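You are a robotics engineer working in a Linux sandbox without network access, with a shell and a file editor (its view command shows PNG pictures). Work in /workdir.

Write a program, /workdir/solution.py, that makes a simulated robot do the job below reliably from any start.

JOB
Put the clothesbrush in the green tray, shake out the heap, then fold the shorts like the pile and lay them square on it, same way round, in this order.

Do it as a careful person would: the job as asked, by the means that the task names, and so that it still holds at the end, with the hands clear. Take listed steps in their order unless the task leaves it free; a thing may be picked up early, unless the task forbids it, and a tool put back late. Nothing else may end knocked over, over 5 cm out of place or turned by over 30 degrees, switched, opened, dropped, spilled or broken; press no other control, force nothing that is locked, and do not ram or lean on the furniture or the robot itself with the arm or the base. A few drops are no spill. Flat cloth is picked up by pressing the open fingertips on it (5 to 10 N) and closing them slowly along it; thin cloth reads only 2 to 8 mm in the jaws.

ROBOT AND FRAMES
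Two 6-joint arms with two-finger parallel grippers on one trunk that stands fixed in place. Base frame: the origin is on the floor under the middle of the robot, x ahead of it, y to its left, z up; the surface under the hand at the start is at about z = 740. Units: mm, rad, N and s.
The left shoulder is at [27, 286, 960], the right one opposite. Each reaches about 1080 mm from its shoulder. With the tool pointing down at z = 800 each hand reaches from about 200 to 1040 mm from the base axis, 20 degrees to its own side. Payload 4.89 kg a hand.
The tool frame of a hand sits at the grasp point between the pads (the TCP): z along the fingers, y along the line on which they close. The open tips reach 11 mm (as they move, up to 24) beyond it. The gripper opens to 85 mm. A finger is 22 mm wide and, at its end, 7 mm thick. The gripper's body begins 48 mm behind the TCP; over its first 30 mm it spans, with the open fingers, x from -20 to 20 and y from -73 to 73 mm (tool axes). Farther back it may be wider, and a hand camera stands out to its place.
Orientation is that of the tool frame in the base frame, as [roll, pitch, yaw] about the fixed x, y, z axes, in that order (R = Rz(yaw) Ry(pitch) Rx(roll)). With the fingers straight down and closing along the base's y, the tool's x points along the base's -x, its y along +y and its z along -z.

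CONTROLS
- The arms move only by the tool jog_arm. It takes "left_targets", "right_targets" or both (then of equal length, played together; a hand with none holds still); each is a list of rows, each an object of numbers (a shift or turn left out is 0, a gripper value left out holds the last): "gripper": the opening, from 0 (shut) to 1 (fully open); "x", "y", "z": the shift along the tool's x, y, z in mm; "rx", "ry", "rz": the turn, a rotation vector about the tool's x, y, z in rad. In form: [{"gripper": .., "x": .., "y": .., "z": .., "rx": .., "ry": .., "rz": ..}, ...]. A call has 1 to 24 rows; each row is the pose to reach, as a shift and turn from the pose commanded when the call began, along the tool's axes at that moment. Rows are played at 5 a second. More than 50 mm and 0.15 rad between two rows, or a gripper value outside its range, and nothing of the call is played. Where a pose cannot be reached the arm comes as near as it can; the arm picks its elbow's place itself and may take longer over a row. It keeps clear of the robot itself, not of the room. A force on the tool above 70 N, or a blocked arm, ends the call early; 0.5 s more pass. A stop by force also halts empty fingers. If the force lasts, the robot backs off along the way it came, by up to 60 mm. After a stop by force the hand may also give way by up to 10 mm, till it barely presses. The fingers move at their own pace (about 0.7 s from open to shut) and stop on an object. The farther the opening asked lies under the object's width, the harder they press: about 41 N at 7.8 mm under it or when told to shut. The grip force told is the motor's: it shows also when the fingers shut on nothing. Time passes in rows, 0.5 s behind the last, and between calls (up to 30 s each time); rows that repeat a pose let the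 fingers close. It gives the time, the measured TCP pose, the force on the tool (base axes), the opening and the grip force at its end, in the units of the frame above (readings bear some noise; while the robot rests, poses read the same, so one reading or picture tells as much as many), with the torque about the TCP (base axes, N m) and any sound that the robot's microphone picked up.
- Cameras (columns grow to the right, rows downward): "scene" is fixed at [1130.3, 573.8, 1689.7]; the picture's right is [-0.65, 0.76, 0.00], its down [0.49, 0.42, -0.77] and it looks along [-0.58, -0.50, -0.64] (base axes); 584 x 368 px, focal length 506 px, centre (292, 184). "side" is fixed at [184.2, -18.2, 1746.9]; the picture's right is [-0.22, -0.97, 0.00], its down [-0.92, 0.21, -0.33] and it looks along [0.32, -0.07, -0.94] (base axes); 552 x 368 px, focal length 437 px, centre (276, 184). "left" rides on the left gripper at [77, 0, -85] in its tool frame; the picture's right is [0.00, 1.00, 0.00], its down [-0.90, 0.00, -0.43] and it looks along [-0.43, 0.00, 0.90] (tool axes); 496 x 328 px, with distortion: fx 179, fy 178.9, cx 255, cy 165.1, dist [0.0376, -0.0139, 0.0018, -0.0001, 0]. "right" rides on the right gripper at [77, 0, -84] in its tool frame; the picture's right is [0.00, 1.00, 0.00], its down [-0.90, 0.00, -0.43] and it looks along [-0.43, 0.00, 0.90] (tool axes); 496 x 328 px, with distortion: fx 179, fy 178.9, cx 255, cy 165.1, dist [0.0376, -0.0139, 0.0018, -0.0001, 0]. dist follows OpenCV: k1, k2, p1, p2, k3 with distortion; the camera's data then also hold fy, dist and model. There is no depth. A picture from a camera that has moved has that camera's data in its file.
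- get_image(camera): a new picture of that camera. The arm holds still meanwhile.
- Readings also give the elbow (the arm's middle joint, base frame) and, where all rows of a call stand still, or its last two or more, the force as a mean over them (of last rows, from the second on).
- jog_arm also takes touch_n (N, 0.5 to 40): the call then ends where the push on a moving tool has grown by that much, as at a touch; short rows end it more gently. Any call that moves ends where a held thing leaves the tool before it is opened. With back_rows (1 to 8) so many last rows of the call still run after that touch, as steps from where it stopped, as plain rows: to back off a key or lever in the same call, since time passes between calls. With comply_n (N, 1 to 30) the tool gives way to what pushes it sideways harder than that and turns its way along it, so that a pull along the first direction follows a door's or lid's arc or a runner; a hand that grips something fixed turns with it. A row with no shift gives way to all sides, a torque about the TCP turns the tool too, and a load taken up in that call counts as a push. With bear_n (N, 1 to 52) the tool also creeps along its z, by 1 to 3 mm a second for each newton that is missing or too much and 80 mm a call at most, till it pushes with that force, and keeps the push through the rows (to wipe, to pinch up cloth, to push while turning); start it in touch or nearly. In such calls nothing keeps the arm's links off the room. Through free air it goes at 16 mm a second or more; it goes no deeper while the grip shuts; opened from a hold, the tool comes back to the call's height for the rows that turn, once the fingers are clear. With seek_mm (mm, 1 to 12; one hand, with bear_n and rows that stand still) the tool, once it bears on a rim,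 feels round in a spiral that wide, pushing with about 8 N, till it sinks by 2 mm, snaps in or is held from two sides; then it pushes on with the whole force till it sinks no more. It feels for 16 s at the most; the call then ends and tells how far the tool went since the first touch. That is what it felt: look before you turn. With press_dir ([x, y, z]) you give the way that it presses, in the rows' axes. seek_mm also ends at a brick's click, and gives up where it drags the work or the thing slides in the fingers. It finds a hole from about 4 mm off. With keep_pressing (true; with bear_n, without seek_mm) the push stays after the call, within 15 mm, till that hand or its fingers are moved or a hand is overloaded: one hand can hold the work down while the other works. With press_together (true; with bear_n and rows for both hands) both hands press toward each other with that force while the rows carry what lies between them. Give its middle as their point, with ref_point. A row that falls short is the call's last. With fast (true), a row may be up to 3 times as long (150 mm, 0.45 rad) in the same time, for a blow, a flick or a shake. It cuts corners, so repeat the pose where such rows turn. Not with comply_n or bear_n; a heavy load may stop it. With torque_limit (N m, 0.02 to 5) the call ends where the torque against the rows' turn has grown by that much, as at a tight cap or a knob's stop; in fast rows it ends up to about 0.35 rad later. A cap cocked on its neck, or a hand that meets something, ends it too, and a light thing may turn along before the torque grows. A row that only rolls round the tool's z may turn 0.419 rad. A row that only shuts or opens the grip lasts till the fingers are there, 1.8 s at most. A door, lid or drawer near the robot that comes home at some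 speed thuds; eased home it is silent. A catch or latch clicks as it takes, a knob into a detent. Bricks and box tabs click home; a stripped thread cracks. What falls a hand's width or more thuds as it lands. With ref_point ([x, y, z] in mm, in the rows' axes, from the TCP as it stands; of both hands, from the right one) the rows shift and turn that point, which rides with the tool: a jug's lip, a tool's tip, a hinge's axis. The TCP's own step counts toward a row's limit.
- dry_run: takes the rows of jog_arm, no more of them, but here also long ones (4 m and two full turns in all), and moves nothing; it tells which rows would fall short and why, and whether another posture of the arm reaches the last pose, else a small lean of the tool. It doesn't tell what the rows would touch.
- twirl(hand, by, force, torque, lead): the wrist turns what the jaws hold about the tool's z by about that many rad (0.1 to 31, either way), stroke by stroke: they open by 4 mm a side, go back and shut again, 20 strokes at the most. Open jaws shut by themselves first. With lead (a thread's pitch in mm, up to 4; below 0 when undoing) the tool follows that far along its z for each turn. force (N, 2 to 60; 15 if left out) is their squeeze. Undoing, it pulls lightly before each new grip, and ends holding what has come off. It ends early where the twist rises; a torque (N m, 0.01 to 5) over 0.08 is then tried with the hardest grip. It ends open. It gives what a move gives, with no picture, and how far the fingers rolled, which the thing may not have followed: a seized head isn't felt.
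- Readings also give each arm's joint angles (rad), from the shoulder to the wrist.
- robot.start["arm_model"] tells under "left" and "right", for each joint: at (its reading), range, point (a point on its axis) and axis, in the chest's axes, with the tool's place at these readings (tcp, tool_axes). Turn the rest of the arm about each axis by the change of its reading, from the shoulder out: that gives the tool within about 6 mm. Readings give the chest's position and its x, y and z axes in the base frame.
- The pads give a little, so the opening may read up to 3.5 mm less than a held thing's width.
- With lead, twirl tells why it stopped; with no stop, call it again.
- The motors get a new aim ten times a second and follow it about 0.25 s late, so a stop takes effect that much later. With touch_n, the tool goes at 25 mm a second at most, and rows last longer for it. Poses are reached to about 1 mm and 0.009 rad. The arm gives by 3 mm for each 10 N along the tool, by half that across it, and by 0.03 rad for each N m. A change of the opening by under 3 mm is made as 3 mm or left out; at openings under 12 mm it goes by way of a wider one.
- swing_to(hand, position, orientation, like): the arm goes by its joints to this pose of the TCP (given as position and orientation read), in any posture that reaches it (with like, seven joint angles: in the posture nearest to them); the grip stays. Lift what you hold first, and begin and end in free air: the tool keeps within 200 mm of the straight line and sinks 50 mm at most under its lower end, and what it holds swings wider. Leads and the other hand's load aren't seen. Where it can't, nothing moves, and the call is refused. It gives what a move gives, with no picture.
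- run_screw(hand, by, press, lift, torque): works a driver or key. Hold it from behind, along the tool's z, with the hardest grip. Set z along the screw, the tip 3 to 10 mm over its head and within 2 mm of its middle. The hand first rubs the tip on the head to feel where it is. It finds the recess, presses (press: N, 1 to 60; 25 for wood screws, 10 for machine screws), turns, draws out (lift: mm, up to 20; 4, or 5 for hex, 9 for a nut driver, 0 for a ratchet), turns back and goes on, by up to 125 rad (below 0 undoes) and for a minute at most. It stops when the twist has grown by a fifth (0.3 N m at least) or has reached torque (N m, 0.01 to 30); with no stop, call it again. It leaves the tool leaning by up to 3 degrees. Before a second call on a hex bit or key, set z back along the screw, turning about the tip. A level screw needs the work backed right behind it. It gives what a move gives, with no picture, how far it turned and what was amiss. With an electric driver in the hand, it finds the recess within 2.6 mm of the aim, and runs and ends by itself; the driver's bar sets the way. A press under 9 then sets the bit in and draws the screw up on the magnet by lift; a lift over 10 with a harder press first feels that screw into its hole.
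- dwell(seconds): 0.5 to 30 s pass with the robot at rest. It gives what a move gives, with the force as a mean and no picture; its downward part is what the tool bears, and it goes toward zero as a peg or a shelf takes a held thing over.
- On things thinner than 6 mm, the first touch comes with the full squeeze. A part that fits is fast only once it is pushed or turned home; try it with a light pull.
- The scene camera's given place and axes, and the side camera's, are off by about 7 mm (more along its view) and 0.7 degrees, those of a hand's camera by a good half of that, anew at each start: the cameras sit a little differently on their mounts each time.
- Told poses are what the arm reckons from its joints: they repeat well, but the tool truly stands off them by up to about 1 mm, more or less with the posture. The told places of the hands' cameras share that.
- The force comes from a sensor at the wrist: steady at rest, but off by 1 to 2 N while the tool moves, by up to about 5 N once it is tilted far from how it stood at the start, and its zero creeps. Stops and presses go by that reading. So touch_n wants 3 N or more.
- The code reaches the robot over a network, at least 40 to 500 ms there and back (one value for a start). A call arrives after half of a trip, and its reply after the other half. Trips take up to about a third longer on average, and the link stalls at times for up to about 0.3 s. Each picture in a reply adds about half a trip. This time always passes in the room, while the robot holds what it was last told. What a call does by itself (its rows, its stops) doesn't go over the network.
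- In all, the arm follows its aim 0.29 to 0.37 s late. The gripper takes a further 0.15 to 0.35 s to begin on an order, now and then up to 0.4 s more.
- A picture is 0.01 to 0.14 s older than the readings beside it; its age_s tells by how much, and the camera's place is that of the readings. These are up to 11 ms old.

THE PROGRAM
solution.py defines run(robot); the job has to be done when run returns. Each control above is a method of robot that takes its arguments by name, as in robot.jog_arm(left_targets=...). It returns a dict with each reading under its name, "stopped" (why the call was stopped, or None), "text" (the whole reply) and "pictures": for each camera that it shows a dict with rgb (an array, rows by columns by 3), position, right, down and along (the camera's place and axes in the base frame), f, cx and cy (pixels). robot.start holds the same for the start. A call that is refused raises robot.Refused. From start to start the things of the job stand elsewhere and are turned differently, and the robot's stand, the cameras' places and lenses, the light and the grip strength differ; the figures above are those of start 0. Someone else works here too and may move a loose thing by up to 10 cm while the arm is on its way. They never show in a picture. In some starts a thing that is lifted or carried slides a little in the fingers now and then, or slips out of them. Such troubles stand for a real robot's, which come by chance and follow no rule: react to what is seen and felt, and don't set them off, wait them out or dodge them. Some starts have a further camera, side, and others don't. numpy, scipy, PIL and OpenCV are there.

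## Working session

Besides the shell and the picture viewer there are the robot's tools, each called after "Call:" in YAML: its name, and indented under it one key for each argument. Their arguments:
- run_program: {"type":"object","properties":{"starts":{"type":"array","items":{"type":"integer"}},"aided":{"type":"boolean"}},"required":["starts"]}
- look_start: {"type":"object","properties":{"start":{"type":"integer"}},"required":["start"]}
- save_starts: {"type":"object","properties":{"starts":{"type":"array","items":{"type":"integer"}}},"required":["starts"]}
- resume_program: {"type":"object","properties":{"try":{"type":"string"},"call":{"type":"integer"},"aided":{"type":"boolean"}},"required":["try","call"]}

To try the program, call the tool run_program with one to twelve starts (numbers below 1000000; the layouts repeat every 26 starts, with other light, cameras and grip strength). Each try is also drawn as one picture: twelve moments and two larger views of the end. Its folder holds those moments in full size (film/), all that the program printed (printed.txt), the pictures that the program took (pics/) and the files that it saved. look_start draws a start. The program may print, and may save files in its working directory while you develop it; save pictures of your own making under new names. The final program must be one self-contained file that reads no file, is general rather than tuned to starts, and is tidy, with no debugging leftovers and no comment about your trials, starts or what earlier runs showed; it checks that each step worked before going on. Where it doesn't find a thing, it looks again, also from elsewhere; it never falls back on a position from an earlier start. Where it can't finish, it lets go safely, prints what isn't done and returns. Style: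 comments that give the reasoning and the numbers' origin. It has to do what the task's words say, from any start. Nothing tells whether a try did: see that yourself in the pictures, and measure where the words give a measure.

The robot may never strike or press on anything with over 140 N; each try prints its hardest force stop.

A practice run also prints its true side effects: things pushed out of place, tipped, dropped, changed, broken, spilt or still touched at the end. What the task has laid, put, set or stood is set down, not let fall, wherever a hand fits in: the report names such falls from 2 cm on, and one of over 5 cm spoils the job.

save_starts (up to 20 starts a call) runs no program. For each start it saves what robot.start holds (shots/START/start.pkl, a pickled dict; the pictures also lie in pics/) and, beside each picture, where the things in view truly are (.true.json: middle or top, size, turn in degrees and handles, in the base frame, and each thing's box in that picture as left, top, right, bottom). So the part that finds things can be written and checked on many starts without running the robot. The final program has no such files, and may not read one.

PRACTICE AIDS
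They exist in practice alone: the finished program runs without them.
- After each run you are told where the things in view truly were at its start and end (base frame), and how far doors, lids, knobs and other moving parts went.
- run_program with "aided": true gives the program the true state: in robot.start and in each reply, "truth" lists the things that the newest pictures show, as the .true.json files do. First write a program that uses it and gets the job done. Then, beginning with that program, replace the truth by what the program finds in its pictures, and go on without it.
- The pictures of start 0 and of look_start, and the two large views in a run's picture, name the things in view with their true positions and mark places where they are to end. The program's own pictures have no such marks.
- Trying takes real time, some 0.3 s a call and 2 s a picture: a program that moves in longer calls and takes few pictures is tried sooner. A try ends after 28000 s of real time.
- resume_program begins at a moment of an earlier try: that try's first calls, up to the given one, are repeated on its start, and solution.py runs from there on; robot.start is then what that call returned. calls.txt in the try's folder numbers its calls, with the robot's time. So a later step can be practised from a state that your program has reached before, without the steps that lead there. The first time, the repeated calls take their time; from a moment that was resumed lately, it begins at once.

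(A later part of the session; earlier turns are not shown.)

```bash
cd /workdir/dev; sed -n 340,660p p3_job.py; cat d_dev.py d_var.py d_res.py build.sh res.sh
```

```text
            self.look_at("left", point, 300)
        else:
            point, way, middle = self.heap_tip(attempt)
        self.pinch({"left": (point, grip_turn("left", point, across(bearing(way), 90), self.arms.body("right")))}, 60, 40)
        ahead = toward(arm_plane("left", self.strip(300)))[:2]
        self.arms.move(STEADY, left=self.arms.shifted("left", 150 * UP + 0.15 * level(middle - point)))
        self.must_hold(["left"], "the heap")
        self.stacked = False
        self.arms.move(BRISK, left=[np.r_[level(middle, 1300), 40 * ahead, -80], np.r_[self.strip(300, 1560), 80 * ahead, -130]])
        self.arms.move(BRISK, right=self.lookout("right", level(self.pile.origin, PILE_Z), 420))
        self.find_pile_again(self.look("right"), PILE)
        self.arms.move(BRISK, left=[self.arms.pose("left"), wheel("left", 180)], right=watch("right", 0, 1170, 330))
        return "left"

    def hanging_tip(self, hand):
        """Where the lowest tip of the shorts comes to rest under the other hand."""
        plumb = Place(HIGH, arm_plane(hand, HIGH))
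        heights = np.arange(880.0, 1500, 3)
        tip = lowest_tip([self.look(hand)], plumb, [0.0], heights)
        self.arms.move(BRISK, **{hand: watch(hand, -SWING, tip[2], 310)})
        slant = Place(HIGH, plumb.angle - SWING)
        for _ in range(6):
            view = self.look(hand)
            last, tip = tip, lowest_tip([view], slant, [0.0], heights)
            if np.linalg.norm(tip - last) < 7:
                break
        views = [view]
        for swing in (SWING, 0):
            self.arms.move(BRISK, **{hand: watch(hand, swing, tip[2], 310)})
            views.append(self.look(hand))
        return lowest_tip(views, plumb, np.arange(-180.0, 181, 4), heights[abs(heights - tip[2] - 40) < 100])

    def take_lowest(self, hand):
        """Grip the lowest tip of what hangs from the other hand; how far below that it is."""
        for _ in range(5):
            tip = self.hanging_tip(hand)
            log('  tip', self.arms.now['t'], tip, low(self)) #DEV
            way = arm_plane(hand, tip)
            # Cloth that gets between the knuckles jams there: stay shallow, the palm lower than the pads.
            point = tip + 14 * UP - 6 * toward(way)
            self.arms.move(BRISK, STEADY, **{hand: [pose_from(hand, point - d * toward(way), tool_down(way + 180, tilt))
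                                                    for d, tilt in ((120, 88), (0, 97))]})
            self.arms.grip([hand], 0)
            say(self, 'took ' + hand) #DEV
            if 1.4 < self.arms.gap(hand) < 5.5:  # two to four layers
                return self.arms.span()
            self.arms.grip([hand], JAW_WIDTH)
            self.arms.move(STEADY, BRISK, **{hand: [self.arms.shifted(hand, -100 * toward(way)), watch(hand, 0, tip[2], 330)]})
        raise Trouble("the hanging tip was missed")

    def turn_wheel(self, taker, span, angles, last_hub):
        """The lower hand rises and the upper one sinks, a sixth nearer than the cloth is long."""
        hubs = np.interp(angles, [0, angles[-1]], [HIGH[2] - span / 2, last_hub])
        self.arms.move(BRISK, **together([{h: wheel(h, a if h == taker else 180 - a, 0.42 * span, hub) for h in HANDS}
                                          for a, hub in zip(angles, hubs)]))

    def take_hem_corners(self, taker):
        """However shorts hang, an outer hem corner is lowest; hung by that one, the other is, 660 mm down."""
        self.shake([other(taker)], -110 * UP)
        for count in range(6):
            span = self.take_lowest(taker)
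            log('span', span) #DEV
            if span > 648 and count > 0:
                self.turn_wheel(taker, span, [20, 55, 90], 1420)
                return
            self.turn_wheel(taker, span, [20, 55, 90, 115], 1240)
            holder, taker = taker, other(taker)
            self.arms.grip([taker], JAW_WIDTH)
            back = self.arms.shifted(taker, -90 * self.arms.rotation(taker)[:, 2])
            self.arms.move(BRISK, **{holder: [self.arms.pose(holder), wheel(holder, 180, hub=1330)],
                                     taker: [back, watch(taker, 0, 1050, 380)]})
            self.arms.move(STEADY, **{holder: wheel(holder, 180)})
            self.must_hold([holder], "the hem's corner")
            if count > 0:
                self.shake([holder], -110 * UP)
        raise Trouble("the hem's corners were not found")

    def lay_by_hems(self):
        """Shake the shorts and lay them toward the robot, so that the waist lies flat beyond the board."""
        half = HEMS / 2 - 10
        beyond = self.table.local(self.pile.origin)[0] + BOARD + 105
        # As far left as the right hand will reach its waist corner, and never right of the pile.
        v = min(np.arange(235.0, 129, -15), key=lambda v: max(radial("right", self.table.at(beyond, v - WAIST / 2)), 930))
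        lane = Place(self.table.at(0, v), self.table.angle)
        # They hang 430 mm. If the arms reach that far, the waist lands 100 mm beyond and is drawn back flat.
        far = next(u for u in np.arange(beyond + 130, 0, -10)
                   if u < 300 or reachable(pair(lane, u + 25, TABLE_Z + 500, half, 30)))
        self.arms.move(BRISK, **pair(lane, far - 240, TABLE_Z + 740, 190, 40))
        self.shake(HANDS, -110 * UP)  # hanging slack, a twisted leg can unwind
        self.arms.move(BRISK, **pair(lane, far - 240, TABLE_Z + 620, half - 5, 30))
        self.shake(HANDS, 120 * lane.u + 40 * UP)
        self.must_hold(HANDS, "the hem's corner")
        self.arms.move(STEADY, **pair(lane, far, TABLE_Z + 500, half, 30))
        spy(self, 'hem hold %.0f %.0f' % (far, beyond), self.table) #DEV
        way = [(far - 20, 410), (far - 70, 350), ((far + beyond) / 2 - 235, 200), (max(beyond - 410, 40), 60)]
        steps = [pair(lane, u, TABLE_Z + z, half, 30) for u, z in way]
        steps[-1]["right"][2] += PILE_Z - TABLE_Z  # its leg lies on the pile
        self.arms.move(STEADY, **together(steps))
        self.let_go(HANDS, JAW_WIDTH)
        if any([self.caught(h) for h in HANDS]):
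            raise Trouble("the hem is caught on a hand")
        return Place(lane.at(beyond, 0), lane.angle)

    def find_waist(self, near):
        """The waist's corners, a place in the middle of its edge, and the view that shows them."""
        view = self.look_at("left", near.at(-235, 0, TABLE_Z), 560)
        patch = cloth_patch([view], near.at(-170, 0), 450, TABLE_Z + 4, self.off_pile)
        along = near.u
        for _ in range(2):
            aside = np.cross(UP, along)
            corners = {h: outermost(patch, unit(along + 0.8 * SIDE[h] * aside))[0] for h in HANDS}
            along = np.cross(unit(corners["left"] - corners["right"]), UP)
        waist = Place((corners["left"] + corners["right"]) / 2, bearing(along))
        width = np.linalg.norm(corners["left"] - corners["right"])
        u, v = waist.local(patch).T
        edge = np.array([u[abs(v - at) < 12].max(initial=-99) for at in (-120, -60, 0, 60, 120)])
        log('waist', self.table.local(corners['left']), self.table.local(corners['right']), 'width', width, 'edge', edge); truth(self, place=self.table) #DEV
        if not WAIST - 85 < width < WAIST + 35 or abs(edge).max() > 40:
            raise Trouble("the waist does not lie open")
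        return corners, Place(waist.at(edge[2], 0), waist.angle), view

    def behind_edge(self, place, half):
        """How far behind the table's near edge both hands may sink to its height."""
        return next(back for back in range(80, 0, -5) if back == 25
                    or min(place.at(-back, s * half)[0] for s in (1, -1)) >= HIP)

    def spread(self, corners, waist):
        """Shake the shorts by the waist and draw them over the table's edge, which wipes the legs flat.

        At each corner the inner finger stays where it lands, 34 mm in, and the outer one sweeps the
        side seam against it. That pleat runs down the leg, so it leaves the waistband straight.
        """
        points = {h: level(corners[h] - 15 * waist.u - SIDE[h] * 9 * waist.v, TABLE_Z) for h in HANDS}
        log('off board', self.off_board(points['right'])) #DEV
        self.pinch({h: (points[h], grip_turn(h, points[h], waist.angle + np.r_[180, 170, 190, 160, 200])) for h in HANDS},
                   50, shifts={h: -SIDE[h] * 25 * waist.v for h in HANDS})
        self.must_hold(HANDS, "the waist's corner", 2)
        # The gap between the legs is to lie beside the board, the waist's middle in the right hand's reach.
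        between = self.table.at(50, BOARD + 65)
        end = min(self.table.at(480, np.arange(BOARD + 65, -50, -10)), key=lambda p: max(radial("right", p), 985))
        lane = Place(end, bearing(end - between))
        near = -np.linalg.norm(end - between) - 50
        edge = Place(lane.at(near, 0), self.table.angle)
        half = min(self.arms.span() / 2 - 8, 150)
        self.arms.move(STEADY, BRISK, **together([{h: self.arms.shifted(h, 100 * UP - 40 * waist.u) for h in HANDS},
                                                 pair(edge, 200, TABLE_Z + 590, half, 25, v=-60, camera=180)]))
        self.arms.move(SLOW, touch=4, **pair(edge, 200, TABLE_Z + 590, 168, 25, v=-60, camera=180))
        half = self.arms.span() / 2 - 4
        say(self, 'stretched %.0f' % half) #DEV
        self.shake(HANDS, 120 * edge.u + 40 * UP)
        self.must_hold(HANDS, "the waist's corner")
        spy(self, 'waist hold', self.table) #DEV
        way = [(edge, -80, 570, 25, 20), (edge, -80, 350, 25, 28), (edge, -self.behind_edge(edge, half), 130, 25, 35),
               (lane, near + 20, 100, 25, 30), (lane, -110, 90, 15, 0), (lane, -15, 40, 5, 0)]
        self.arms.move(BRISK, BRISK, BRISK, STEADY, **together(
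            [pair(place, u, TABLE_Z + z, half, lean, trail, camera=180) for place, u, z, lean, trail in way]))
        say(self, 'dragged') #DEV
        self.let_go(HANDS, 50)
        return lane

    # ---- folding

    def leg_gap(self, view, waist):
        """The middle and width of the bare gap between the legs, as near the hems as the jaws span it."""
        v = np.arange(-110.0, 111, 2)
        for length in np.arange(LENGTH - 45, LENGTH - 100, -10):
            points = waist.at(-length + np.arange(-12.0, 13, 6)[:, None], v[None], TABLE_Z + 4)
            labels, count = ndimage.label(shows([view], "cloth", points)[0].min(0) < 0.5)
            runs = [v[labels == k] for k in range(1, count + 1) if k not in labels[[0, -1]]]
            log('  gap', length, [(r.mean(), np.ptp(r) + 2) for r in runs]) #DEV
            for run in runs:
                middle = waist.at(-length, run.mean(), TABLE_Z)
                if 14 < np.ptp(run) < JAW_WIDTH - 10 and abs(run.mean()) < 50 and self.on_table(middle, 15):
                    return middle, np.ptp(run) + 2
        raise Trouble("the legs do not lie side by side")

    def take_centre_line(self, lane):
        """The left hand pinches the inner edges of both legs together, the right one the waist's middle."""
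        _, waist, view = self.find_waist(lane)
        between, width = self.leg_gap(view, waist)
        middle = waist.at(-BITE, 0, TABLE_Z)
        line = bearing(between - middle)
        log('between', self.table.local(between), width, 'off board', self.off_board(between), 'A', self.table.local(middle)) #DEV
        rot = grip_turn("left", between, [line])
        # One stroke draws the legs together; only a second one has cloth enough under it to grip.
        self.pinch({"left": (between, rot)}, JAW_WIDTH, shut=JAW_WIDTH - width)
        with suppress(Slipped):
            self.arms.grip(["left"], self.arms.gap("left") + 4)
        with suppress(Slipped):
            self.arms.move(STEADY, left=self.arms.shifted("left", 22 * UP))
        self.arms.grip(["left"], 56)
        self.arms.move(STEADY, left=pose_from("left", between + 30 * UP, rot))
        self.close_along("left", 56)
        self.must_hold(["left"], "both legs", 2.5)
        self.pinch({"right": (middle, grip_turn("right", middle, line + 180 + np.r_[0, -10, -20]))}, 76)
        for _ in range(2):
            if self.arms.gap("right") < 4.3:  # the upper panel alone reads 3.2 to 3.7
                self.unpinch("right")
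                self.close_along("right", JAW_WIDTH)
        if self.arms.gap("right") < 4.3:
            self.unpinch("right")
            raise Trouble("the back of the waist was not gripped")

    def swing_round(self, half, middle, z, angle):
        """Lift a line that is held right hand far, left hand near, and turn it to lie across the robot's front."""
        right, left = self.arms.position("right"), self.arms.position("left")
        here, first = (right + left) / 2, angle + wrap(bearing(left - right) - 90 - angle)
        last = pair(Place(middle, angle), 0, z, half, LEAN)
        steps = [{h: self.arms.shifted(h, 110 * UP) for h in HANDS}]
        for k in (0.25, 0.5, 0.75, 1):
            place = Place(here + (middle - here) * k, first + (angle - first) * k)
            height = np.interp(k, [0, 0.5], [here[2] + 110, z])
            steps.append({h: np.r_[place.at(0, SIDE[h] * half, height), (1 - k) * steps[0][h][3:] + k * last[h][3:]]
                          for h in HANDS})
        self.arms.move(STEADY, **steps[0])
        say(self, 'lifted') #DEV
        self.arms.move(STEADY, **together(steps[1:]))
        self.must_hold(HANDS, "the fold")

    def fold_lengthwise(self):
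        """Lifted by the centre line the halves fall together; they are laid down over the table's edge.

        Gives the place where the crosswise fold is to meet the centre line, u toward the hems.
        """
        half = self.tighten()
        v = min(np.arange(BOARD + 90, BOARD + 50, -5), key=lambda v: max(radial("right", self.table.at(310, v)), 945))
        lane = Place(self.table.at(0, v - (LENGTH - HEM_LAYER) + BITE + half), self.table.angle)
        self.swing_round(half, lane.at(170, 0), TABLE_Z + 400, lane.angle)
        spy(self, 'ridge hold', self.table) #DEV
        way = [(-70, 380, 15), (-min(70, self.behind_edge(lane, half)), 140, 35), (30, 115, 35), (220, 95, 40), (315, 58, 40)]
        steps = [pair(lane, u, TABLE_Z + z, half, LEAN, trail) for u, z, trail in way]
        steps[-1]["left"][2] -= 20  # the hems lie on the table,
        steps[-1]["right"][2] += 14  # the waist on the pile
        self.arms.move(BRISK, BRISK, STEADY, **together(steps))
        say(self, 'laid half') #DEV
        self.must_hold(HANDS, "the fold")
        self.let_go(HANDS, 36)
        return Place(self.table.at(330, v), lane.angle + 90)

    def find_crease(self, near):
        """Check the half-folded shorts; both ends of the line, square to the legs, where they are to be folded."""
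        view = self.look_at("left", near.at(20, 160, TABLE_Z), 450)
        patch = cloth_patch([view], near.at(60, 150), 350, TABLE_Z + 6, self.off_pile)
        u, v = near.local(patch).T
        stations = np.arange(50.0, 251, 20)
        hems = np.array([u[abs(v - at) < 4].max(initial=-99) for at in stations])
        slope, offset = np.polyfit(stations, hems, 1)
        crease = Place(near.at(offset - HEM_LAYER, 0), near.angle - np.clip(np.degrees(slope), 0, 6))
        u, v = crease.local(patch).T
        sides = np.array([(v[abs(u - at) < 10].min(initial=999), v[abs(u - at) < 10].max(initial=-999))
                          for at in (0, 60, 120, 175)])
        log('half', hems, 'slope', np.degrees(slope), 'crease', offset - HEM_LAYER, 'sides', sides); truth(self, place=crease) #DEV
        if (abs(offset - HEM_LAYER) > 50 or abs(hems - slope * stations - offset).max() > 12 or abs(np.degrees(slope) - 4) > 6
                or abs(np.ptp(sides, axis=1) - 280).max() > 24 or np.ptp(sides[:, 0]) > 38):
            raise Trouble("the halves do not lie on each other")
        self.find_pile_again(self.look_at("right", self.pile.at(0, -80, PILE_Z), 400), PILE_RIGHT)
        return crease.at(0, sides[0, 0] + EDGE, TABLE_Z + 3), crease.at(0, sides[0, 1] - EDGE, TABLE_Z + 3)

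    def stack(self, far, near):
        """Lifted by the crease the shorts fold themselves; drawn over the pile, the longer waist end lies on top."""
        line = bearing(near - far)
        self.pinch({"right": (far, grip_turn("right", far, line + np.r_[180, 170, 160, 150], lean=10)),
                    "left": (near, grip_turn("left", near, [line], lean=10))}, 60)
        self.must_hold(HANDS, "all layers", 4.5)
        half = self.tighten()
        v = PILE[:, 1].min() + EDGE + half
        self.swing_round(half, self.pile.at(-60, v), PILE_Z + 340, self.pile.angle)
        spy(self, 'crease hold', self.pile) #DEV
        # The ends land 60 mm short and are drawn on; the crease ends 12 mm beyond the fingers.
        way = [(-200, 320, 0), (-200, 200, 20), (-120, 150, 28), (0, 90, 40), (100, 40, 40), (PILE[:, 0].max() - 12, 28, 40)]
        self.stacked = True
        self.arms.move(STEADY, **together([pair(self.pile, u, PILE_Z + z, half, LEAN, trail, v) for u, z, trail in way]))
        say(self, 'laid on pile') #DEV
        self.must_hold(HANDS, "the fold")
        self.let_go(HANDS, 36)

    def check_stack(self):
        view = self.look_at("right", level(self.pile.origin, PILE_Z), 430)
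        over, rough = judge_stack(view, self.pile)
        log('STACK over', over, 'rough', rough); truth(self, place=self.pile); self.robot.get_image(camera='scene') #DEV
        if over.max() > 13:
            raise Trouble("the shorts do not lie square on the pile")

    def fold_shorts(self, attempt):
        holder = self.holder() if attempt else None
        if holder:
            self.hang_from(holder)
        self.take_hem_corners(other(holder or self.pick_up_heap(attempt)))
        lane = self.lay_by_hems()
        for last in (False, False, True):
            corners, waist, _ = self.find_waist(lane)
            try:
                lane = self.spread(corners, waist)
                self.take_centre_line(lane)
                break
            except Trouble as trouble:
                log('TROUBLE inner', trouble) #DEV
                if last or any(self.arms.gap(h) < 20 and self.arms.position(h)[2] > TABLE_Z + 75 for h in HANDS):
                    raise
                self.let_go(HANDS, JAW_WIDTH)
        self.stack(*self.find_crease(self.fold_lengthwise()))
        self.check_stack()

    def keep_trying(self, step, attempts):
        """Run a step until its checks pass. Gives the last trouble, or None."""
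        for attempt in range(attempts):
            try:
                step(attempt)
                return None
            except Trouble as trouble:
                why = str(trouble)
                say(self, 'TROUBLE ' + why) #DEV
        return why


def run(robot):
    job = Job(robot)
    start_dev(job) #DEV
    return script(job) #DEV

import time
LOG=open('log.txt','w'); T0=time.time(); LAST={}; VAR={}
def log(*a):
    print(*[np.round(x,2 if abs(x).max()<=1 else 0).tolist() if isinstance(x,np.ndarray) else round(float(x),2) if isinstance(x,(float,np.floating)) else x for x in a],file=LOG,flush=True)
def say(job,m):
    n=job.arms.now; log(m,'t=%.0f wall=%.0f'%(n['t'],time.time()-T0),*[(h[0],[round(x) for x in n[h+'_position']],n[h+'_contact_force'],n[h+'_finger_gap']) for h in HANDS])
def truth(job,name='blue work shorts',place=None):
    T=LAST.get('truth') or []
    for t in T if isinstance(T,list) else T['things']:
        if t['name']==name:
            if 'own_corners' not in t: log('   TRUE',name,t['centre'],t['yaw']); return True
            C=np.array(t['own_corners']+[t['neck']])
            if place: C=np.c_[place.local(C),C[:,2]]
            log('   TRUE',C,'open',t['lies_open'],'top',t['top_z']); return True
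def spy(job,m,place=None):
    say(job,m)
    for c in ('scene','side'):
        if c in job.robot.start['pictures'] or c=='scene':
            job.robot.get_image(camera=c)
            if truth(job,place=place): break
class Tap:
    def __init__(s,r): s.r=r; s.start=r.start; s.Refused=r.Refused
    def get_image(s,**k):
        r=s.r.get_image(**k); LAST['truth']=r.get('truth'); return r
    def jog_arm(s,**k):
        r=s.r.jog_arm(**k)
        for l in r['text'].split('\n'):
            if 'out of reach' in l: log('!!',l[:220])
        if 'bear_n' in k and VAR.get('text'): log(r['text'][:900])
        if r['stopped']: log('stopped:',r['stopped'][:110])
        return r
    def __getattr__(s,n): return getattr(s.r,n)
def start_dev(job):
    job.robot=job.arms.robot=Tap(job.robot); k=variant(job.robot)
    VAR.update(variants(k),k=k); log('variant',k)
def low(job):
    T=LAST.get('truth') or []
    for t in T if isinstance(T,list) else T['things']:
        if 'own_corners' in t:
            C=np.array(t['own_corners']); i=C[:,2].argmin(); return 'true %d %s'%(i,C[i].tolist())
def restore(job,line):
    import re
    x=[float(v) for v in re.findall(r'-?\d+\.?\d*',line)]
    job.pile=Place(x[0:2],x[3]); job.table=Place(x[5:7],x[8]); job.left_edge=x[9]; job.strip=(175+job.left_edge)/2
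def variants(k): return {}
def script(job):
    try:
        why = job.keep_trying(job.tidy_brush, 4)
        if why is None: why = job.keep_trying(job.fold_shorts, VAR.get('attempts', 2))
        say(job, 'END %s' % why)
        if why: job.put_down()
    except Exception:
        import traceback
        log(traceback.format_exc())

def variant(r): return 0
def variants(k): return {}
def restore(job,line):
    import re
    x=[float(v) for v in re.findall(r'-?\d+\.?\d*',line)]
    job.pile=Place(x[0:2],x[3]); job.table=Place(x[5:7],x[8]); job.left_edge=x[9]
def script(job):
  try:
    restore(job,'pile [639.0, -181.0, 0.0] -3.79 0.77 table [445.0, -168.0, 0.0] 0.21 510.0')
    job.wood['left']=job.look('left').wood; job.look('right')
    A=job.arms
    job.must_hold=lambda *a:None
    job.hang_from('left')
    span=job.take_lowest('right'); log(span)
    job.turn_wheel('right', span, [20, 55, 90], 1420)
    lane=Place(HIGH,0)
    A.move(BRISK,**pair(lane,-60,1420,250,65)); say(job,'apart'); job.look('left')
    for n in (6,10,14,20):
        try: t=A.move(SLOW,touch=n,**pair(lane,-60,1420,420,65))
        except Trouble as e: log(e); t=False
        say(job,'pull %d %s'%(n,t)); job.look('left')
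        if not t: break
    job.robot.get_image(camera='scene')
  except Exception:
    import traceback; log(traceback.format_exc())
#!/bin/bash
# dev build
cd /workdir/dev
(cat p0_head.py p1_arms.py p2_sight.py p3_job.py d_dev.py d_var.py; echo "def variant(r): return 0") > ../solution.py
python3 -m py_compile ../solution.py
#!/bin/bash
cd /workdir/dev
cat p0_head.py p1_arms.py p2_sight.py p3_job.py d_dev.py d_res.py > ../solution.py
python3 -m py_compile ../solution.py
```

```bash
cd /workdir/dev; cat ev.sh pick.py raw.py lg.sh; ./ev.sh 029 | cut -c1-1500
```

```text
#!/bin/bash
# ev.sh RUN : compact event line per start
python3 - $1 <<'P'
import sys,re,glob
for d in sorted(glob.glob('/workdir/runs/%s_start*'%sys.argv[1]),key=lambda d:int(d.split('start')[-1])):
    o=d.split('start')[-1]+':'
    for l in open(d+'/log.txt'):
        g=re.findall(r'\], ([\d.]+)\)',l); t=re.search(r' t=(\d+)',l); t=t[1] if t else ''
        if l.startswith('took'): o+=' T'+g[l[5]=='r']
        elif l.startswith('pinched'): o+=' '+l[8]+g[l[8]=='r']
        elif l.startswith('span'): o+='/%.0f'%float(l.split()[1])
        elif l.startswith('stretched'): o+=' h'+l.split()[1]
        elif l.startswith('tight'): o+=' t'+l.split()[1]
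        elif l.startswith('waist ['): o+=' w%.0f'%float(l.split('width')[1].split()[0])
        elif re.match('hem hold|waist hold|ridge hold|crease hold',l): o+=' '+l[0].upper()
        elif re.match('TROUBLE|END|STACK|Traceback',l): o+=' ['+re.sub(r' wall=.*|; the comm.* one|\.0\b','',l.strip()).replace('TROUBLE','!')[:90]+']'
    print(o)
P
import sys,os,glob,re
from tools import *
# pick.py RUN starts which : pictures that follow scene pictures. which = letters of H,W,R,C ; shows scene (s) and/or next hand picture
run,starts,which=sys.argv[1:4]; show=os.environ.get('S','n'); H=int(os.environ.get('H',250)); ims=[]
for s in starts.split(','):
    s,_,only=s.partition(':')
    d=f'../runs/{run}_start{s}/'; fs=[f for f in sorted(glob.glob(d+'pics/*.png')) if '/000_' not in f]
    ev=[l[0].upper() for l in open(d+'log.txt') if re.match('hem hold|waist hold|ridge hold|crease hold|STACK',l)]
    sc=[i for i,f in enumerate(fs) if 'scene' in f]; n=0
    for e,i in zip(ev,sc):
        if e not in which: continue
        n+=1
        if only and str(n) not in only: continue
        nxt=[f for f in fs[i+1:] if 'scene' not in f and 'side' not in f][:1] if e!='S' else [fs[i-1]]
        for f in ([fs[i]] if 's' in show else [])+(nxt if 'n' in show or 'o' in show else []):
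            im=cv2.imread(f)
            if 'o' in show and 'scene' not in f:
                p=load(f); R=float(os.environ.get('R',330)); al=p['along']-.42*p['down']; c=p['position']+al*(745-p['position'][2])/al[2]
                im=og(p,float(os.environ.get('Z',750)),c[0]-R,c[0]+R,c[1]-R,c[1]+R,2*R/H)
            elif 'scene' not in f and 'c' in show: im=im[:230,70:430]
            im=np.uint8(255*(im/255.)**.8); cv2.putText(im,f's{s} {e}{n} '+os.path.basename(f)[:3],(5,im.shape[0]-8),0,.55,(0,0,255),2); ims.append(im)
sheet(ims,int(os.environ.get('C',5)),'../v/a.png',h=H)
import sys,os,glob
from tools import *
# raw.py folder:num,num ... raw pictures by number
ims=[]
for a in sys.argv[1:]:
    n,ks=a.split(':'); r,s=n.split('_')
    for k in ks.split(','):
        f=glob.glob(f'../runs/{r}_start{s}/pics/{int(k):03d}_*.png')[0]; im=np.uint8(255*(cv2.imread(f)/255.)**.7)
        cv2.putText(im,n+' '+os.path.basename(f)[:-4],(5,15),0,.5,(0,0,255),1); ims.append(im)
sheet(ims,int(os.environ.get('C',3)),'../v/a.png',h=int(os.environ.get('H',280)))
#!/bin/bash
# lg.sh RUN pattern starts...
r=$1; p=$2; shift; shift
for s in "$@"; do echo "== $s"; grep -E "$p" /workdir/runs/${r}_start$s/log.txt | sed -e 's/\.0\b//g' -e "s/[(),']//g" -e 's/  */ /g' -e 's/ wall=[0-9]*//' -E -e 's/\] \[[-0-9. ]*\] ([0-9.]+)/] \1/g' | cut -c1-170; done
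0: l7.2 T33.9 T2.4/533 T3.5/679 H w344 l4.5 r5.6 h151 W w323 l41.3 l4.0 r8.3 t3 R r7.7 l7.2 t2 C [STACK over [17, 9, -4, 0] rough 8.21] [! the shorts do not lie square on the pile t=280] l6.4 T3.2/299 T4.8/475 T4.0/481 T1.6/532 T2.4/680 H w258 [! the waist does not lie open t=477] [END the waist does not lie open t=477]
1: l9.1 T2.1/560 T4.0/674 H w175 [! the waist does not lie open t=111] l7.6 T2.5/598 T2.1/692 H w354 l6.8 r6.5 h160 W w333 l39.1 l4.8 r6.5 t3 R [! the halves do not lie on each other t=283] [END the halves do not lie on each other t=283]
2: l7.6 T2.4/529 T2.4/664 H w368 l8.1 r3.5 h164 W w354 l25.1 l3.5 r7.6 t2 R r7.3 l7.3 t2 C [STACK over [3, 1, 4, 0] rough 9.28] [END None t=245]
7: l7.6 T2.5/330 T3.1/675 H w374 l4.8 r4.5 h164 W w348 l49.3 l8.1 r7.6 t3 R [! the halves do not lie on each other t=225] l4.5 T1.7/633 T2.5/694 H w406 l3.1 r6.4 h164 W w355 [! inner the legs do not lie side by side] w355 l6.4 r6.7 h164 W w372 l28.8 l3.1 r8.7 t2 R [! the halves do not lie on each other t=479] [END the halves do not lie on each other t=479]
8: l3.9 T0.0 T0.0 T2.0/577 T1.7/668 H w369 l3.6 r4.8 h163 W w352 l25.5 l2.5 r4.5 t1 R [! the halves do not lie on each other t=227] l2.5 T2.8/505 T1.1 T2.8/671 H w358 l3.6 r4.8 h161 W w349 l24.4 l0.3 [! inner the left hand does not hold both legs] w349 l3.6 r4.5 h155 W w348 l39.5 l2.5 r5.9 t1 R [! the halves do not lie on each other t=484] [END the halves do not lie on each other t=484]
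14: l6.8 T2.3/554 T1.6/669 H w367 l7.5 r4.0 h164 W w349 l49.1 l3.6 r7.2 t2 R r8.8 l9.6 t1 C [STACK over [7, 7, -2, -10] rough 24.31] [END None t=221]
18: l9.8 T2.0/554 T0.8 T1.6/683 H w363 l4.7 r10.9 h158 W w342 l48.0 l4.7 [! inner the arms would meet near [414.  -5. 758.] [723. 231. 842.]] w345 l6.2 r8.2 h157 W w336 l49.5 l3.9 [! inner the arms would meet near [405.   1. 758.] [720. 229. 803.]] w339 l4.7 r4.7 h150 W w331 l56.6 l3.9 [! inner the arms would meet near [410.  -3. 758.] [721. 228. 842.]] [! the arms would meet near [410.  -3. 758.] [721. 228. 842.] t=352] T5.9 T3.5/469 T2.0/635 T2.3/703 H w338 l4.3 r4.7 h151 W w330 l47.6 l3.9 [! inner the arms would meet near [407.  -1. 758.] [719. 230. 803.]] w335 l6.6 r4.7 h150 W w328 l60.8 l6.2 [! inner the arms would meet near [408.  -4. 759.] [720. 227. 842.]] w331 l4.7 r7.0 h150 W w327 l68.2 l6.6 [! inner the arms would meet near [412.  -2. 759.] [724. 229. 842.]] [! the arms would meet near [412.  -2. 759.] [724. 229. 842.] t=674] [END the arms would meet near [412.  -2. 759.] [724. 229. 842.] t=674]
24: l7.2 T6.0 T6.3 T6.3 T6.9 T6.3 [! the hanging tip was missed t=160] T6.3 T6.0 T6.9 T7.5 T6.3 [! the hanging tip was missed t=259] [END the hanging tip was missed t=259]
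```

```bash
cd /workdir; ls runs | tail -12; cat runs/029_start7/log.txt | cut -c1-260 | sed -n 20,110p
```

```text
028_start13
028_start21
028_start6
028_start9
029_start0
029_start1
029_start14
029_start18
029_start2
029_start24
029_start7
029_start8
pinched left t=51 wall=168 ('l', [640, 370, 792], [0.9, 0.2, 9.4], 7.6) ('r', [380, -469, 1180], [-0.2, 0.3, -0.1], 85.1)
pile again [645.0, 7.0, 0.0] -0.85 0.83
   TRUE folded blue shorts [648.0, 12.0, 773.0] 90.0
  tip 73.6 [731.0, 51.0, 1318.0] true 0 [718.0, 50.0, 1317.0]
took right t=80 wall=382 ('l', [718, 0, 1659], [2.1, 1.0, -5.0], 6.4) ('r', [725, 48, 1332], [0.2, 0.6, -0.6], 2.5)
span 330.18
  tip 99.2 [650.0, 29.0, 976.0] true 1 [647.0, 53.0, 969.0]
took left t=105 wall=544 ('l', [644, 32, 990], [2.5, 0.7, -2.8], 3.1) ('r', [720, -1, 1661], [-0.2, 1.0, -3.1], 2.0)
span 675.3
hem hold 565 475 t=122 wall=646 ('l', [1017, 415, 1238], [0.2, 1.0, -4.2], 3.1) ('r', [1013, -155, 1238], [0.5, 1.3, -1.8], 2.0)
   TRUE [[601.0, -148.0, 1235.0], [572.0, 426.0, 1234.0], [616.0, 356.0, 809.0], [612.0, -20.0, 779.0], [631.0, 164.0, 790.0]] open 0.18 top 1248.0
waist [474.0, 351.0] [509.0, -21.0] width 373.88 edge [2.0, 4.0, 5.0, 5.0, 3.0]
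   TRUE [[48.0, -153.0, 792.0], [47.0, 418.0, 774.0], [471.0, 355.0, 751.0], [503.0, -23.0, 755.0], [498.0, 163.0, 743.0]] open 0.74 top 806.0
off board 148.19
pinched left t=143 wall=735 ('l', [916, 318, 767], [1.0, 3.9, 11.3], 4.8) ('r', [943, -15, 773], [0.2, 0.2, 0.1], 50.4)
pinched right t=145 wall=763 ('l', [916, 318, 767], [1.1, 3.6, 11.0], 4.8) ('r', [942, 8, 768], [-0.5, -4.2, 11.2], 4.5)
stretched 164 t=151 wall=805 ('l', [657, 372, 1330], [1.0, 0.4, -3.1], 4.5) ('r', [654, 37, 1329], [0.8, 0.8, -1.3], 3.9)
waist hold t=154 wall=823 ('l', [658, 372, 1330], [0.4, 0.7, -2.9], 4.5) ('r', [654, 37, 1330], [0.7, 0.8, -0.8], 3.9)
   TRUE [[66.0, -44.0, 885.0], [105.0, 442.0, 867.0], [216.0, 364.0, 1316.0], [210.0, 38.0, 1320.0], [221.0, 202.0, 1299.0]] open 0.26 top 1331.0
dragged t=161 wall=879 ('l', [986, 192, 782], [-2.7, -2.4, -1.0], 4.5) ('r', [847, -101, 781], [0.8, 4.2, 0.4], 3.6)
waist [558.0, 194.0] [398.0, -115.0] width 347.66 edge [-7.0, -6.0, -4.0, -1.0, 1.0]
   TRUE [[-49.0, -7.0, 703.0], [148.0, 451.0, 755.0], [556.0, 194.0, 756.0], [391.0, -116.0, 754.0], [474.0, 38.0, 743.0]] open 0.88 top 795.0
  gap 430.0 [(np.float64(-25.0), np.float64(36.0))]
between [82.0, 217.0] 36.0 off board 46.62 A [448.0, 55.0]
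pinched left t=177 wall=935 ('l', [534, 222, 763], [-0.5, 0.4, 13.6], 49.3) ('r', [380, -470, 1179], [-0.4, -0.2, 0.3], 85.1)
pinched left t=189 wall=996 ('l', [534, 221, 767], [1.9, 1.6, 9.5], 8.1) ('r', [380, -470, 1179], [0.2, -0.3, 0.6], 85.1)
pinched right t=203 wall=1126 ('l', [534, 221, 767], [2.3, 1.0, 9.4], 3.1) ('r', [898, 57, 769], [-3.0, 0.7, 10.2], 7.6)
  pull -0.15 405.22
  pull 0.62 409.27
  pull 1.66 415.17
  pull 2.02 418.58
tight 3 t=208 wall=1165 ('l', [525, 225, 775], [2.4, 0.4, 0.3], 2.8) ('r', [906, 52, 775], [-3.0, 1.6, 0.3], 6.4)
lifted t=210 wall=1177 ('l', [524, 226, 884], [3.6, 0.0, -1.2], 2.8) ('r', [906, 53, 883], [-3.5, 1.6, -1.8], 6.4)
ridge hold t=213 wall=1210 ('l', [622, 411, 1140], [0.1, -0.5, -1.8], 2.8) ('r', [617, -6, 1140], [0.1, 0.8, -1.2], 6.4)
   TRUE [[57.0, 223.0, 752.0], [151.0, 427.0, 878.0], [202.0, -20.0, 976.0], [173.0, -24.0, 975.0], [163.0, -38.0, 1123.0]] open 0.15 top 1149.0
laid half t=219 wall=1253 ('l', [768, 411, 778], [2.0, -1.2, -0.5], 2.8) ('r', [763, -8, 812], [-1.2, 1.2, 0.7], 6.4)
half [188.0, 188.0, 191.0, 190.0, 193.0, 196.0, 196.0, 199.0, 201.0, 201.0, 204.0] slope 4.86 crease -22.52 sides [[25.0, 342.0], [43.0, 342.0], [31.0, 287.0], [26.0, 289.0]]
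   TRUE [[37.0, 363.0, 653.0], [207.0, 281.0, 754.0], [-249.0, 151.0, 792.0], [-244.0, 147.0, 801.0], [-242.0, -19.0, 789.0]] open 0.54 top 842.0
TROUBLE the halves do not lie on each other t=225 wall=1284 ('l', [631, 253, 1104], [0.7, 0.4, 0.3], 84.8) ('r', [380, -470, 1178], [0.3, -0.4, 0.2], 84.8)
heap tip [521.0, 439.0, 752.0] [0.65, -0.76, 0.0]
   TRUE [[423.0, 280.0, 653.0], [520.0, 442.0, 754.0], [607.0, -24.0, 792.0], [611.0, -20.0, 801.0], [777.0, -33.0, 789.0]] open 0.54 top 842.0
pinched left t=250 wall=1355 ('l', [551, 407, 766], [-0.1, -1.3, 9.8], 4.5) ('r', [380, -471, 1180], [0.1, 0.0, 0.1], 84.8)
pile again [646.0, 4.0, 0.0] -1.46 0.84
   TRUE folded blue shorts [650.0, 9.0, 773.0] 89.0
  tip 275.1 [699.0, -42.0, 1015.0] true 0 [703.0, -37.0, 1013.0]
took right t=281 wall=1518 ('l', [718, -1, 1659], [2.3, 0.9, -5.1], 4.5) ('r', [693, -45, 1028], [0.0, 0.4, -0.9], 1.7)
span 633.04
  tip 300.8 [661.0, 58.0, 958.0] true 1 [650.0, 40.0, 950.0]
took left t=308 wall=1618 ('l', [656, 61, 972], [2.2, 0.8, -2.5], 2.5) ('r', [721, 0, 1660], [0.6, 0.1, -2.9], 1.7)
span 693.76
hem hold 566 476 t=325 wall=1694 ('l', [1019, 415, 1239], [0.4, 1.8, -3.5], 2.0) ('r', [1014, -154, 1238], [0.8, 0.9, -1.7], 1.7)
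   TRUE [[590.0, -150.0, 1204.0], [573.0, 420.0, 1214.0], [641.0, 324.0, 774.0], [590.0, -33.0, 769.0], [630.0, 143.0, 759.0]] open 0.18 top 1241.0
waist [471.0, 335.0] [467.0, -71.0] width 406.07 edge [7.0, 9.0, 11.0, 10.0, 9.0]
   TRUE [[85.0, -156.0, 801.0], [49.0, 415.0, 755.0], [424.0, 319.0, 747.0], [418.0, -47.0, 748.0], [432.0, 135.0, 741.0]] open 0.7 top 812.0
off board 106.54
pinched left t=345 wall=1751 ('l', [908, 305, 769], [2.1, 3.0, 10.3], 3.1) ('r', [901, -60, 775], [-0.2, -0.1, 0.8], 50.4)
pinched right t=348 wall=1773 ('l', [908, 304, 769], [1.4, 3.4, 10.0], 3.1) ('r', [902, -36, 770], [-0.5, -4.1, 11.7], 6.4)
stretched 164 t=354 wall=1805 ('l', [657, 373, 1330], [0.5, 1.3, -3.3], 3.1) ('r', [654, 36, 1329], [0.6, 0.3, -1.2], 3.9)
waist hold t=357 wall=1819 ('l', [657, 372, 1330], [0.2, 1.1, -2.7], 3.1) ('r', [654, 37, 1330], [0.2, 0.3, -1.5], 3.9)
   TRUE [[235.0, -64.0, 943.0], [214.0, 488.0, 939.0], [213.0, 379.0, 1258.0], [181.0, 39.0, 1286.0], [221.0, 201.0, 1216.0]] open 0.16 top 1329.0
dragged t=366 wall=1870 ('l', [986, 196, 781], [-1.1, 1.4, -0.4], 2.8) ('r', [844, -101, 782], [-1.1, 0.7, 1.1], 3.9)
waist [561.0, 200.0] [408.0, -120.0] width 354.73 edge [-12.0, -22.0, -28.0, -21.0, -7.0]
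   TRUE [[-5.0, -68.0, 752.0], [159.0, 363.0, 755.0], [522.0, 218.0, 749.0], [364.0, -99.0, 746.0], [402.0, 76.0, 742.0]] open 0.71 top 792.0
  gap 430.0 []
  gap 420.0 []
  gap 410.0 []
  gap 400.0 []
  gap 390.0 []
  gap 380.0 []
TROUBLE inner the legs do not lie side by side
waist [561.0, 200.0] [408.0, -120.0] width 354.73 edge [-12.0, -22.0, -28.0, -21.0, -7.0]
   TRUE [[-5.0, -68.0, 752.0], [159.0, 363.0, 755.0], [522.0, 218.0, 749.0], [364.0, -99.0, 746.0], [402.0, 76.0, 742.0]] open 0.71 top 792.0
off board 53.53
pinched left t=385 wall=1923 ('l', [985, 181, 770], [2.0, 5.1, 11.6], 6.4) ('r', [846, -102, 776], [0.0, -0.6, 1.0], 50.4)
pinched right t=388 wall=1938 ('l', [985, 181, 770], [2.2, 4.4, 10.8], 6.4) ('r', [858, -80, 767], [-2.6, -4.1, 11.8], 6.7)
stretched 164 t=396 wall=1979 ('l', [656, 373, 1330], [0.8, 1.6, -3.1], 4.5) ('r', [655, 36, 1330], [0.5, 0.7, -1.1], 4.8)
waist hold t=399 wall=1995 ('l', [656, 373, 1330], [0.4, 1.4, -2.6], 4.5) ('r', [655, 36, 1330], [1.2, 0.0, -1.0], 4.8)
   TRUE [[268.0, -56.0, 958.0], [156.0, 442.0, 935.0], [182.0, 378.0, 1296.0], [181.0, 30.0, 1306.0], [188.0, 198.0, 1239.0]] open 0.14 top 1344.0
dragged t=407 wall=2046 ('l', [987, 194, 783], [-1.5, 0.0, -1.2], 4.5) ('r', [844, -102, 779], [-0.1, 1.9, 0.6], 4.8)
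waist [561.0, 206.0] [403.0, -132.0] width 372.31 edge [-14.0, -16.0, -15.0, -12.0, -6.0]
   TRUE [[4.0, -16.0, 742.0], [196.0, 439.0, 756.0], [518.0, 221.0, 747.0], [358.0, -110.0, 746.0], [417.0, 64.0, 741.0]] open 0.76 top 803.0
  gap 430.0 []
  gap 420.0 []
  gap 410.0 []
  gap 400.0 []
  gap 390.0 []
  gap 380.0 [(np.float64(-16.0), np.float64(58.0))]
between [118.0, 190.0] 58.0 off board 18.87 A [442.0, 56.0]
pinched left t=427 wall=2118 ('l', [570, 195, 766], [1.1, 2.1, 9.1], 28.8) ('r', [381, -470, 1180], [-0.1, -0.2, 0.0], 85.1)
pinched left t=448 wall=2223 ('l', [569, 194, 769], [-0.7, 3.2, 9.8], 3.1) ('r', [381, -470, 1180], [-0.1, -0.4, -0.1], 85.1)
pinched right t=457 wall=2283 ('l', [569, 194, 769], [0.0, 2.7, 8.9], 3.1) ('r', [889, 61, 772], [-0.3, 2.6, 10.3], 8.7)
```

```bash
cd /workdir/dev; ls ../runs/029_start2 ../runs/029_start2/film; ls ../runs/029_start2/pics | tail -12; cat ../runs/029_start2/printed.txt | tail; tail -32 ../runs/029_start2/log.txt | cut -c1-250
```

```text
../runs/029_start2:
calls.txt
film
film.png
log.txt
pics
printed.txt
solution.py

../runs/029_start2/film:
00_0s.png
01_22s.png
02_44s.png
03_60s.png
04_77s.png
05_95s.png
06_118s.png
07_140s.png
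08_173s.png
09_203s.png
10_233s.png
11_246s.png
122_scene.json
122_scene.png
128_left.json
128_left.png
130_right.json
130_right.png
141_scene.json
141_scene.png
146_right.json
146_right.png
148_scene.json
148_scene.png
waist [492.0, 410.0] [475.0, 56.0] width 353.98 edge [-6.0, -11.0, -11.0, -8.0, -5.0]
   TRUE [[17.0, 537.0, 753.0], [12.0, -14.0, 752.0], [479.0, 57.0, 747.0], [481.0, 410.0, 760.0], [481.0, 245.0, 741.0]] open 0.9 top 796.0
  gap 430.0 [(np.float64(-3.0), np.float64(60.0))]
between [43.0, 251.0] 60.0 off board 69.98 A [443.0, 235.0]
pinched left t=162 wall=841 ('l', [490, 69, 766], [2.1, -1.1, 11.3], 25.1) ('r', [380, -470, 1180], [0.1, -0.1, -0.4], 85.3)
pinched left t=173 wall=892 ('l', [490, 69, 767], [1.0, 0.8, 9.7], 3.5) ('r', [380, -470, 1180], [-0.1, -0.4, -0.4], 85.3)
pinched right t=182 wall=963 ('l', [489, 69, 767], [1.7, 0.9, 8.8], 3.5) ('r', [889, 55, 769], [-0.7, 1.3, 9.1], 7.6)
  pull 0.59 405.74
  pull 1.4 410.2
  pull 2.5 414.12
tight 2 t=186 wall=988 ('l', [482, 69, 774], [3.2, -0.2, -0.2], 3.5) ('r', [895, 53, 774], [-2.5, -0.1, -0.4], 7.6)
lifted t=188 wall=1000 ('l', [481, 71, 884], [3.6, -0.4, -1.5], 3.5) ('r', [895, 53, 884], [-2.6, 0.0, -0.7], 7.6)
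ridge hold t=192 wall=1028 ('l', [615, 258, 1139], [0.4, -1.4, -1.4], 3.5) ('r', [615, -156, 1139], [0.6, 1.4, -1.1], 6.5)
   TRUE [[176.0, 477.0, 875.0], [144.0, 466.0, 878.0], [141.0, -1.0, 973.0], [194.0, 21.0, 967.0], [171.0, -6.0, 1119.0]] open 0.11 top 1147.0
laid half t=197 wall=1075 ('l', [759, 258, 778], [-1.2, -3.4, 0.4], 3.5) ('r', [760, -156, 813], [-1.9, 0.7, -0.4], 5.1)
half [190.0, 193.0, 193.0, 196.0, 196.0, 196.0, 199.0, 199.0, 202.0, 202.0, 205.0] slope 3.89 crease -17.82 sides [[-10.0, 258.0], [9.0, 277.0], [13.0, 287.0], [13.0, 291.0]]
   TRUE [[208.0, 289.0, 745.0], [195.0, 280.0, 763.0], [-256.0, 149.0, 811.0], [-239.0, 166.0, 798.0], [-252.0, -3.0, 784.0]] open 0.47 top 820.0
pile again [640.0, -183.0, 0.0] -4.3 0.57
   TRUE folded blue shorts [641.0, -182.0, 773.0] 88.0
pinched right t=219 wall=1217 ('l', [535, 84, 776], [0.8, -0.3, 0.1], 60.5) ('r', [768, 67, 770], [1.0, -1.1, 9.4], 7.3)
pinched left t=224 wall=1280 ('l', [536, 83, 769], [1.9, 1.1, 10.1], 7.3) ('r', [768, 67, 770], [1.2, -1.0, 9.0], 7.3)
  pull 0.47 237.77
  pull 1.68 241.91
  pull 4.1 245.46
tight 2 t=227 wall=1307 ('l', [529, 84, 777], [4.8, -0.3, -0.3], 6.8) ('r', [774, 67, 776], [-4.1, 0.1, -0.1], 7.3)
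lifted t=229 wall=1319 ('l', [528, 84, 886], [4.5, -1.1, -1.1], 6.8) ('r', [773, 67, 886], [-4.3, 0.3, -1.3], 7.3)
crease hold t=233 wall=1347 ('l', [587, -71, 1121], [0.7, -2.0, -0.9], 6.5) ('r', [570, -314, 1120], [0.0, 2.2, -1.6], 6.8)
   TRUE [[-49.0, 136.0, 895.0], [-27.0, 131.0, 924.0], [-103.0, 19.0, 855.0], [-65.0, 35.0, 857.0], [-65.0, -136.0, 851.0]] open 0.08 top 1122.0
laid on pile t=237 wall=1382 ('l', [769, -82, 813], [-3.9, -3.7, 7.3], 7.3) ('r', [751, -329, 810], [-3.0, 0.6, 4.1], 7.3)
STACK over [3.0, 1.0, 4.0, 0.0] rough 9.28
   TRUE [[-80.0, 146.0, 788.0], [-49.0, 146.0, 783.0], [-133.0, 15.0, 814.0], [-134.0, 37.0, 799.0], [-142.0, -136.0, 785.0]] open 0.3 top 822.0
END None t=245 wall=1437 ('l', [379, 468, 1181], [1.1, -0.9, -0.4], 85.3) ('r', [654, -182, 1126], [0.3, 0.0, -0.4], 85.3)
```

```bash
cd /workdir/dev; cat tools.py | head -80; ls ../runs/029_start2/*.png
```

```text
import json, numpy as np, cv2, glob, os
from sheet2 import ortho
def load(f):
    f=f[:-4] if f.endswith('.png') else f
    p={k:(np.array(v) if isinstance(v,list) else v) for k,v in json.load(open(f+'.json')).items()}
    p['rgb']=cv2.imread(f+'.png')[:,:,::-1].copy(); return p
def grid(im,x1,y1,s,step=100):
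    im=im.copy()
    for x in range(int(x1//step*step),int(x1-im.shape[0]*s),-step):
        r=int((x1-x)/s); cv2.line(im,(0,r),(8,r),(0,255,255),1); cv2.putText(im,str(x),(10,r+4),0,.4,(0,255,255))
        for y in range(int(y1//step*step),int(y1-im.shape[1]*s),-step):
            cv2.circle(im,(int((y1-y)/s),r),1,(0,255,255),-1)
    for y in range(int(y1//step*step),int(y1-im.shape[1]*s),-step):
        c=int((y1-y)/s); cv2.putText(im,str(y),(c-12,12),0,.4,(0,255,255))
    return im
def og(p,z,x0,x1,y0,y1,s,step=100): return grid(ortho(p,z,float(x0),x1,float(y0),y1,s),x1,y1,s,step)
def sheet(ims,cols,out,h=None):
    ims=[cv2.imread(i) if isinstance(i,str) else i for i in ims]
    if h: ims=[cv2.resize(i,(int(i.shape[1]*h/i.shape[0]),h),interpolation=cv2.INTER_AREA if h<i.shape[0] else cv2.INTER_CUBIC) for i in ims]
    H=max(i.shape[0] for i in ims); W=max(i.shape[1] for i in ims); rows=-(-len(ims)//cols)
    o=np.zeros((rows*H,cols*W,3),np.uint8)
    for k,i in enumerate(ims): o[k//cols*H:k//cols*H+i.shape[0],k%cols*W:k%cols*W+i.shape[1]]=i
    cv2.imwrite(out,o)
../runs/029_start2/film.png
```

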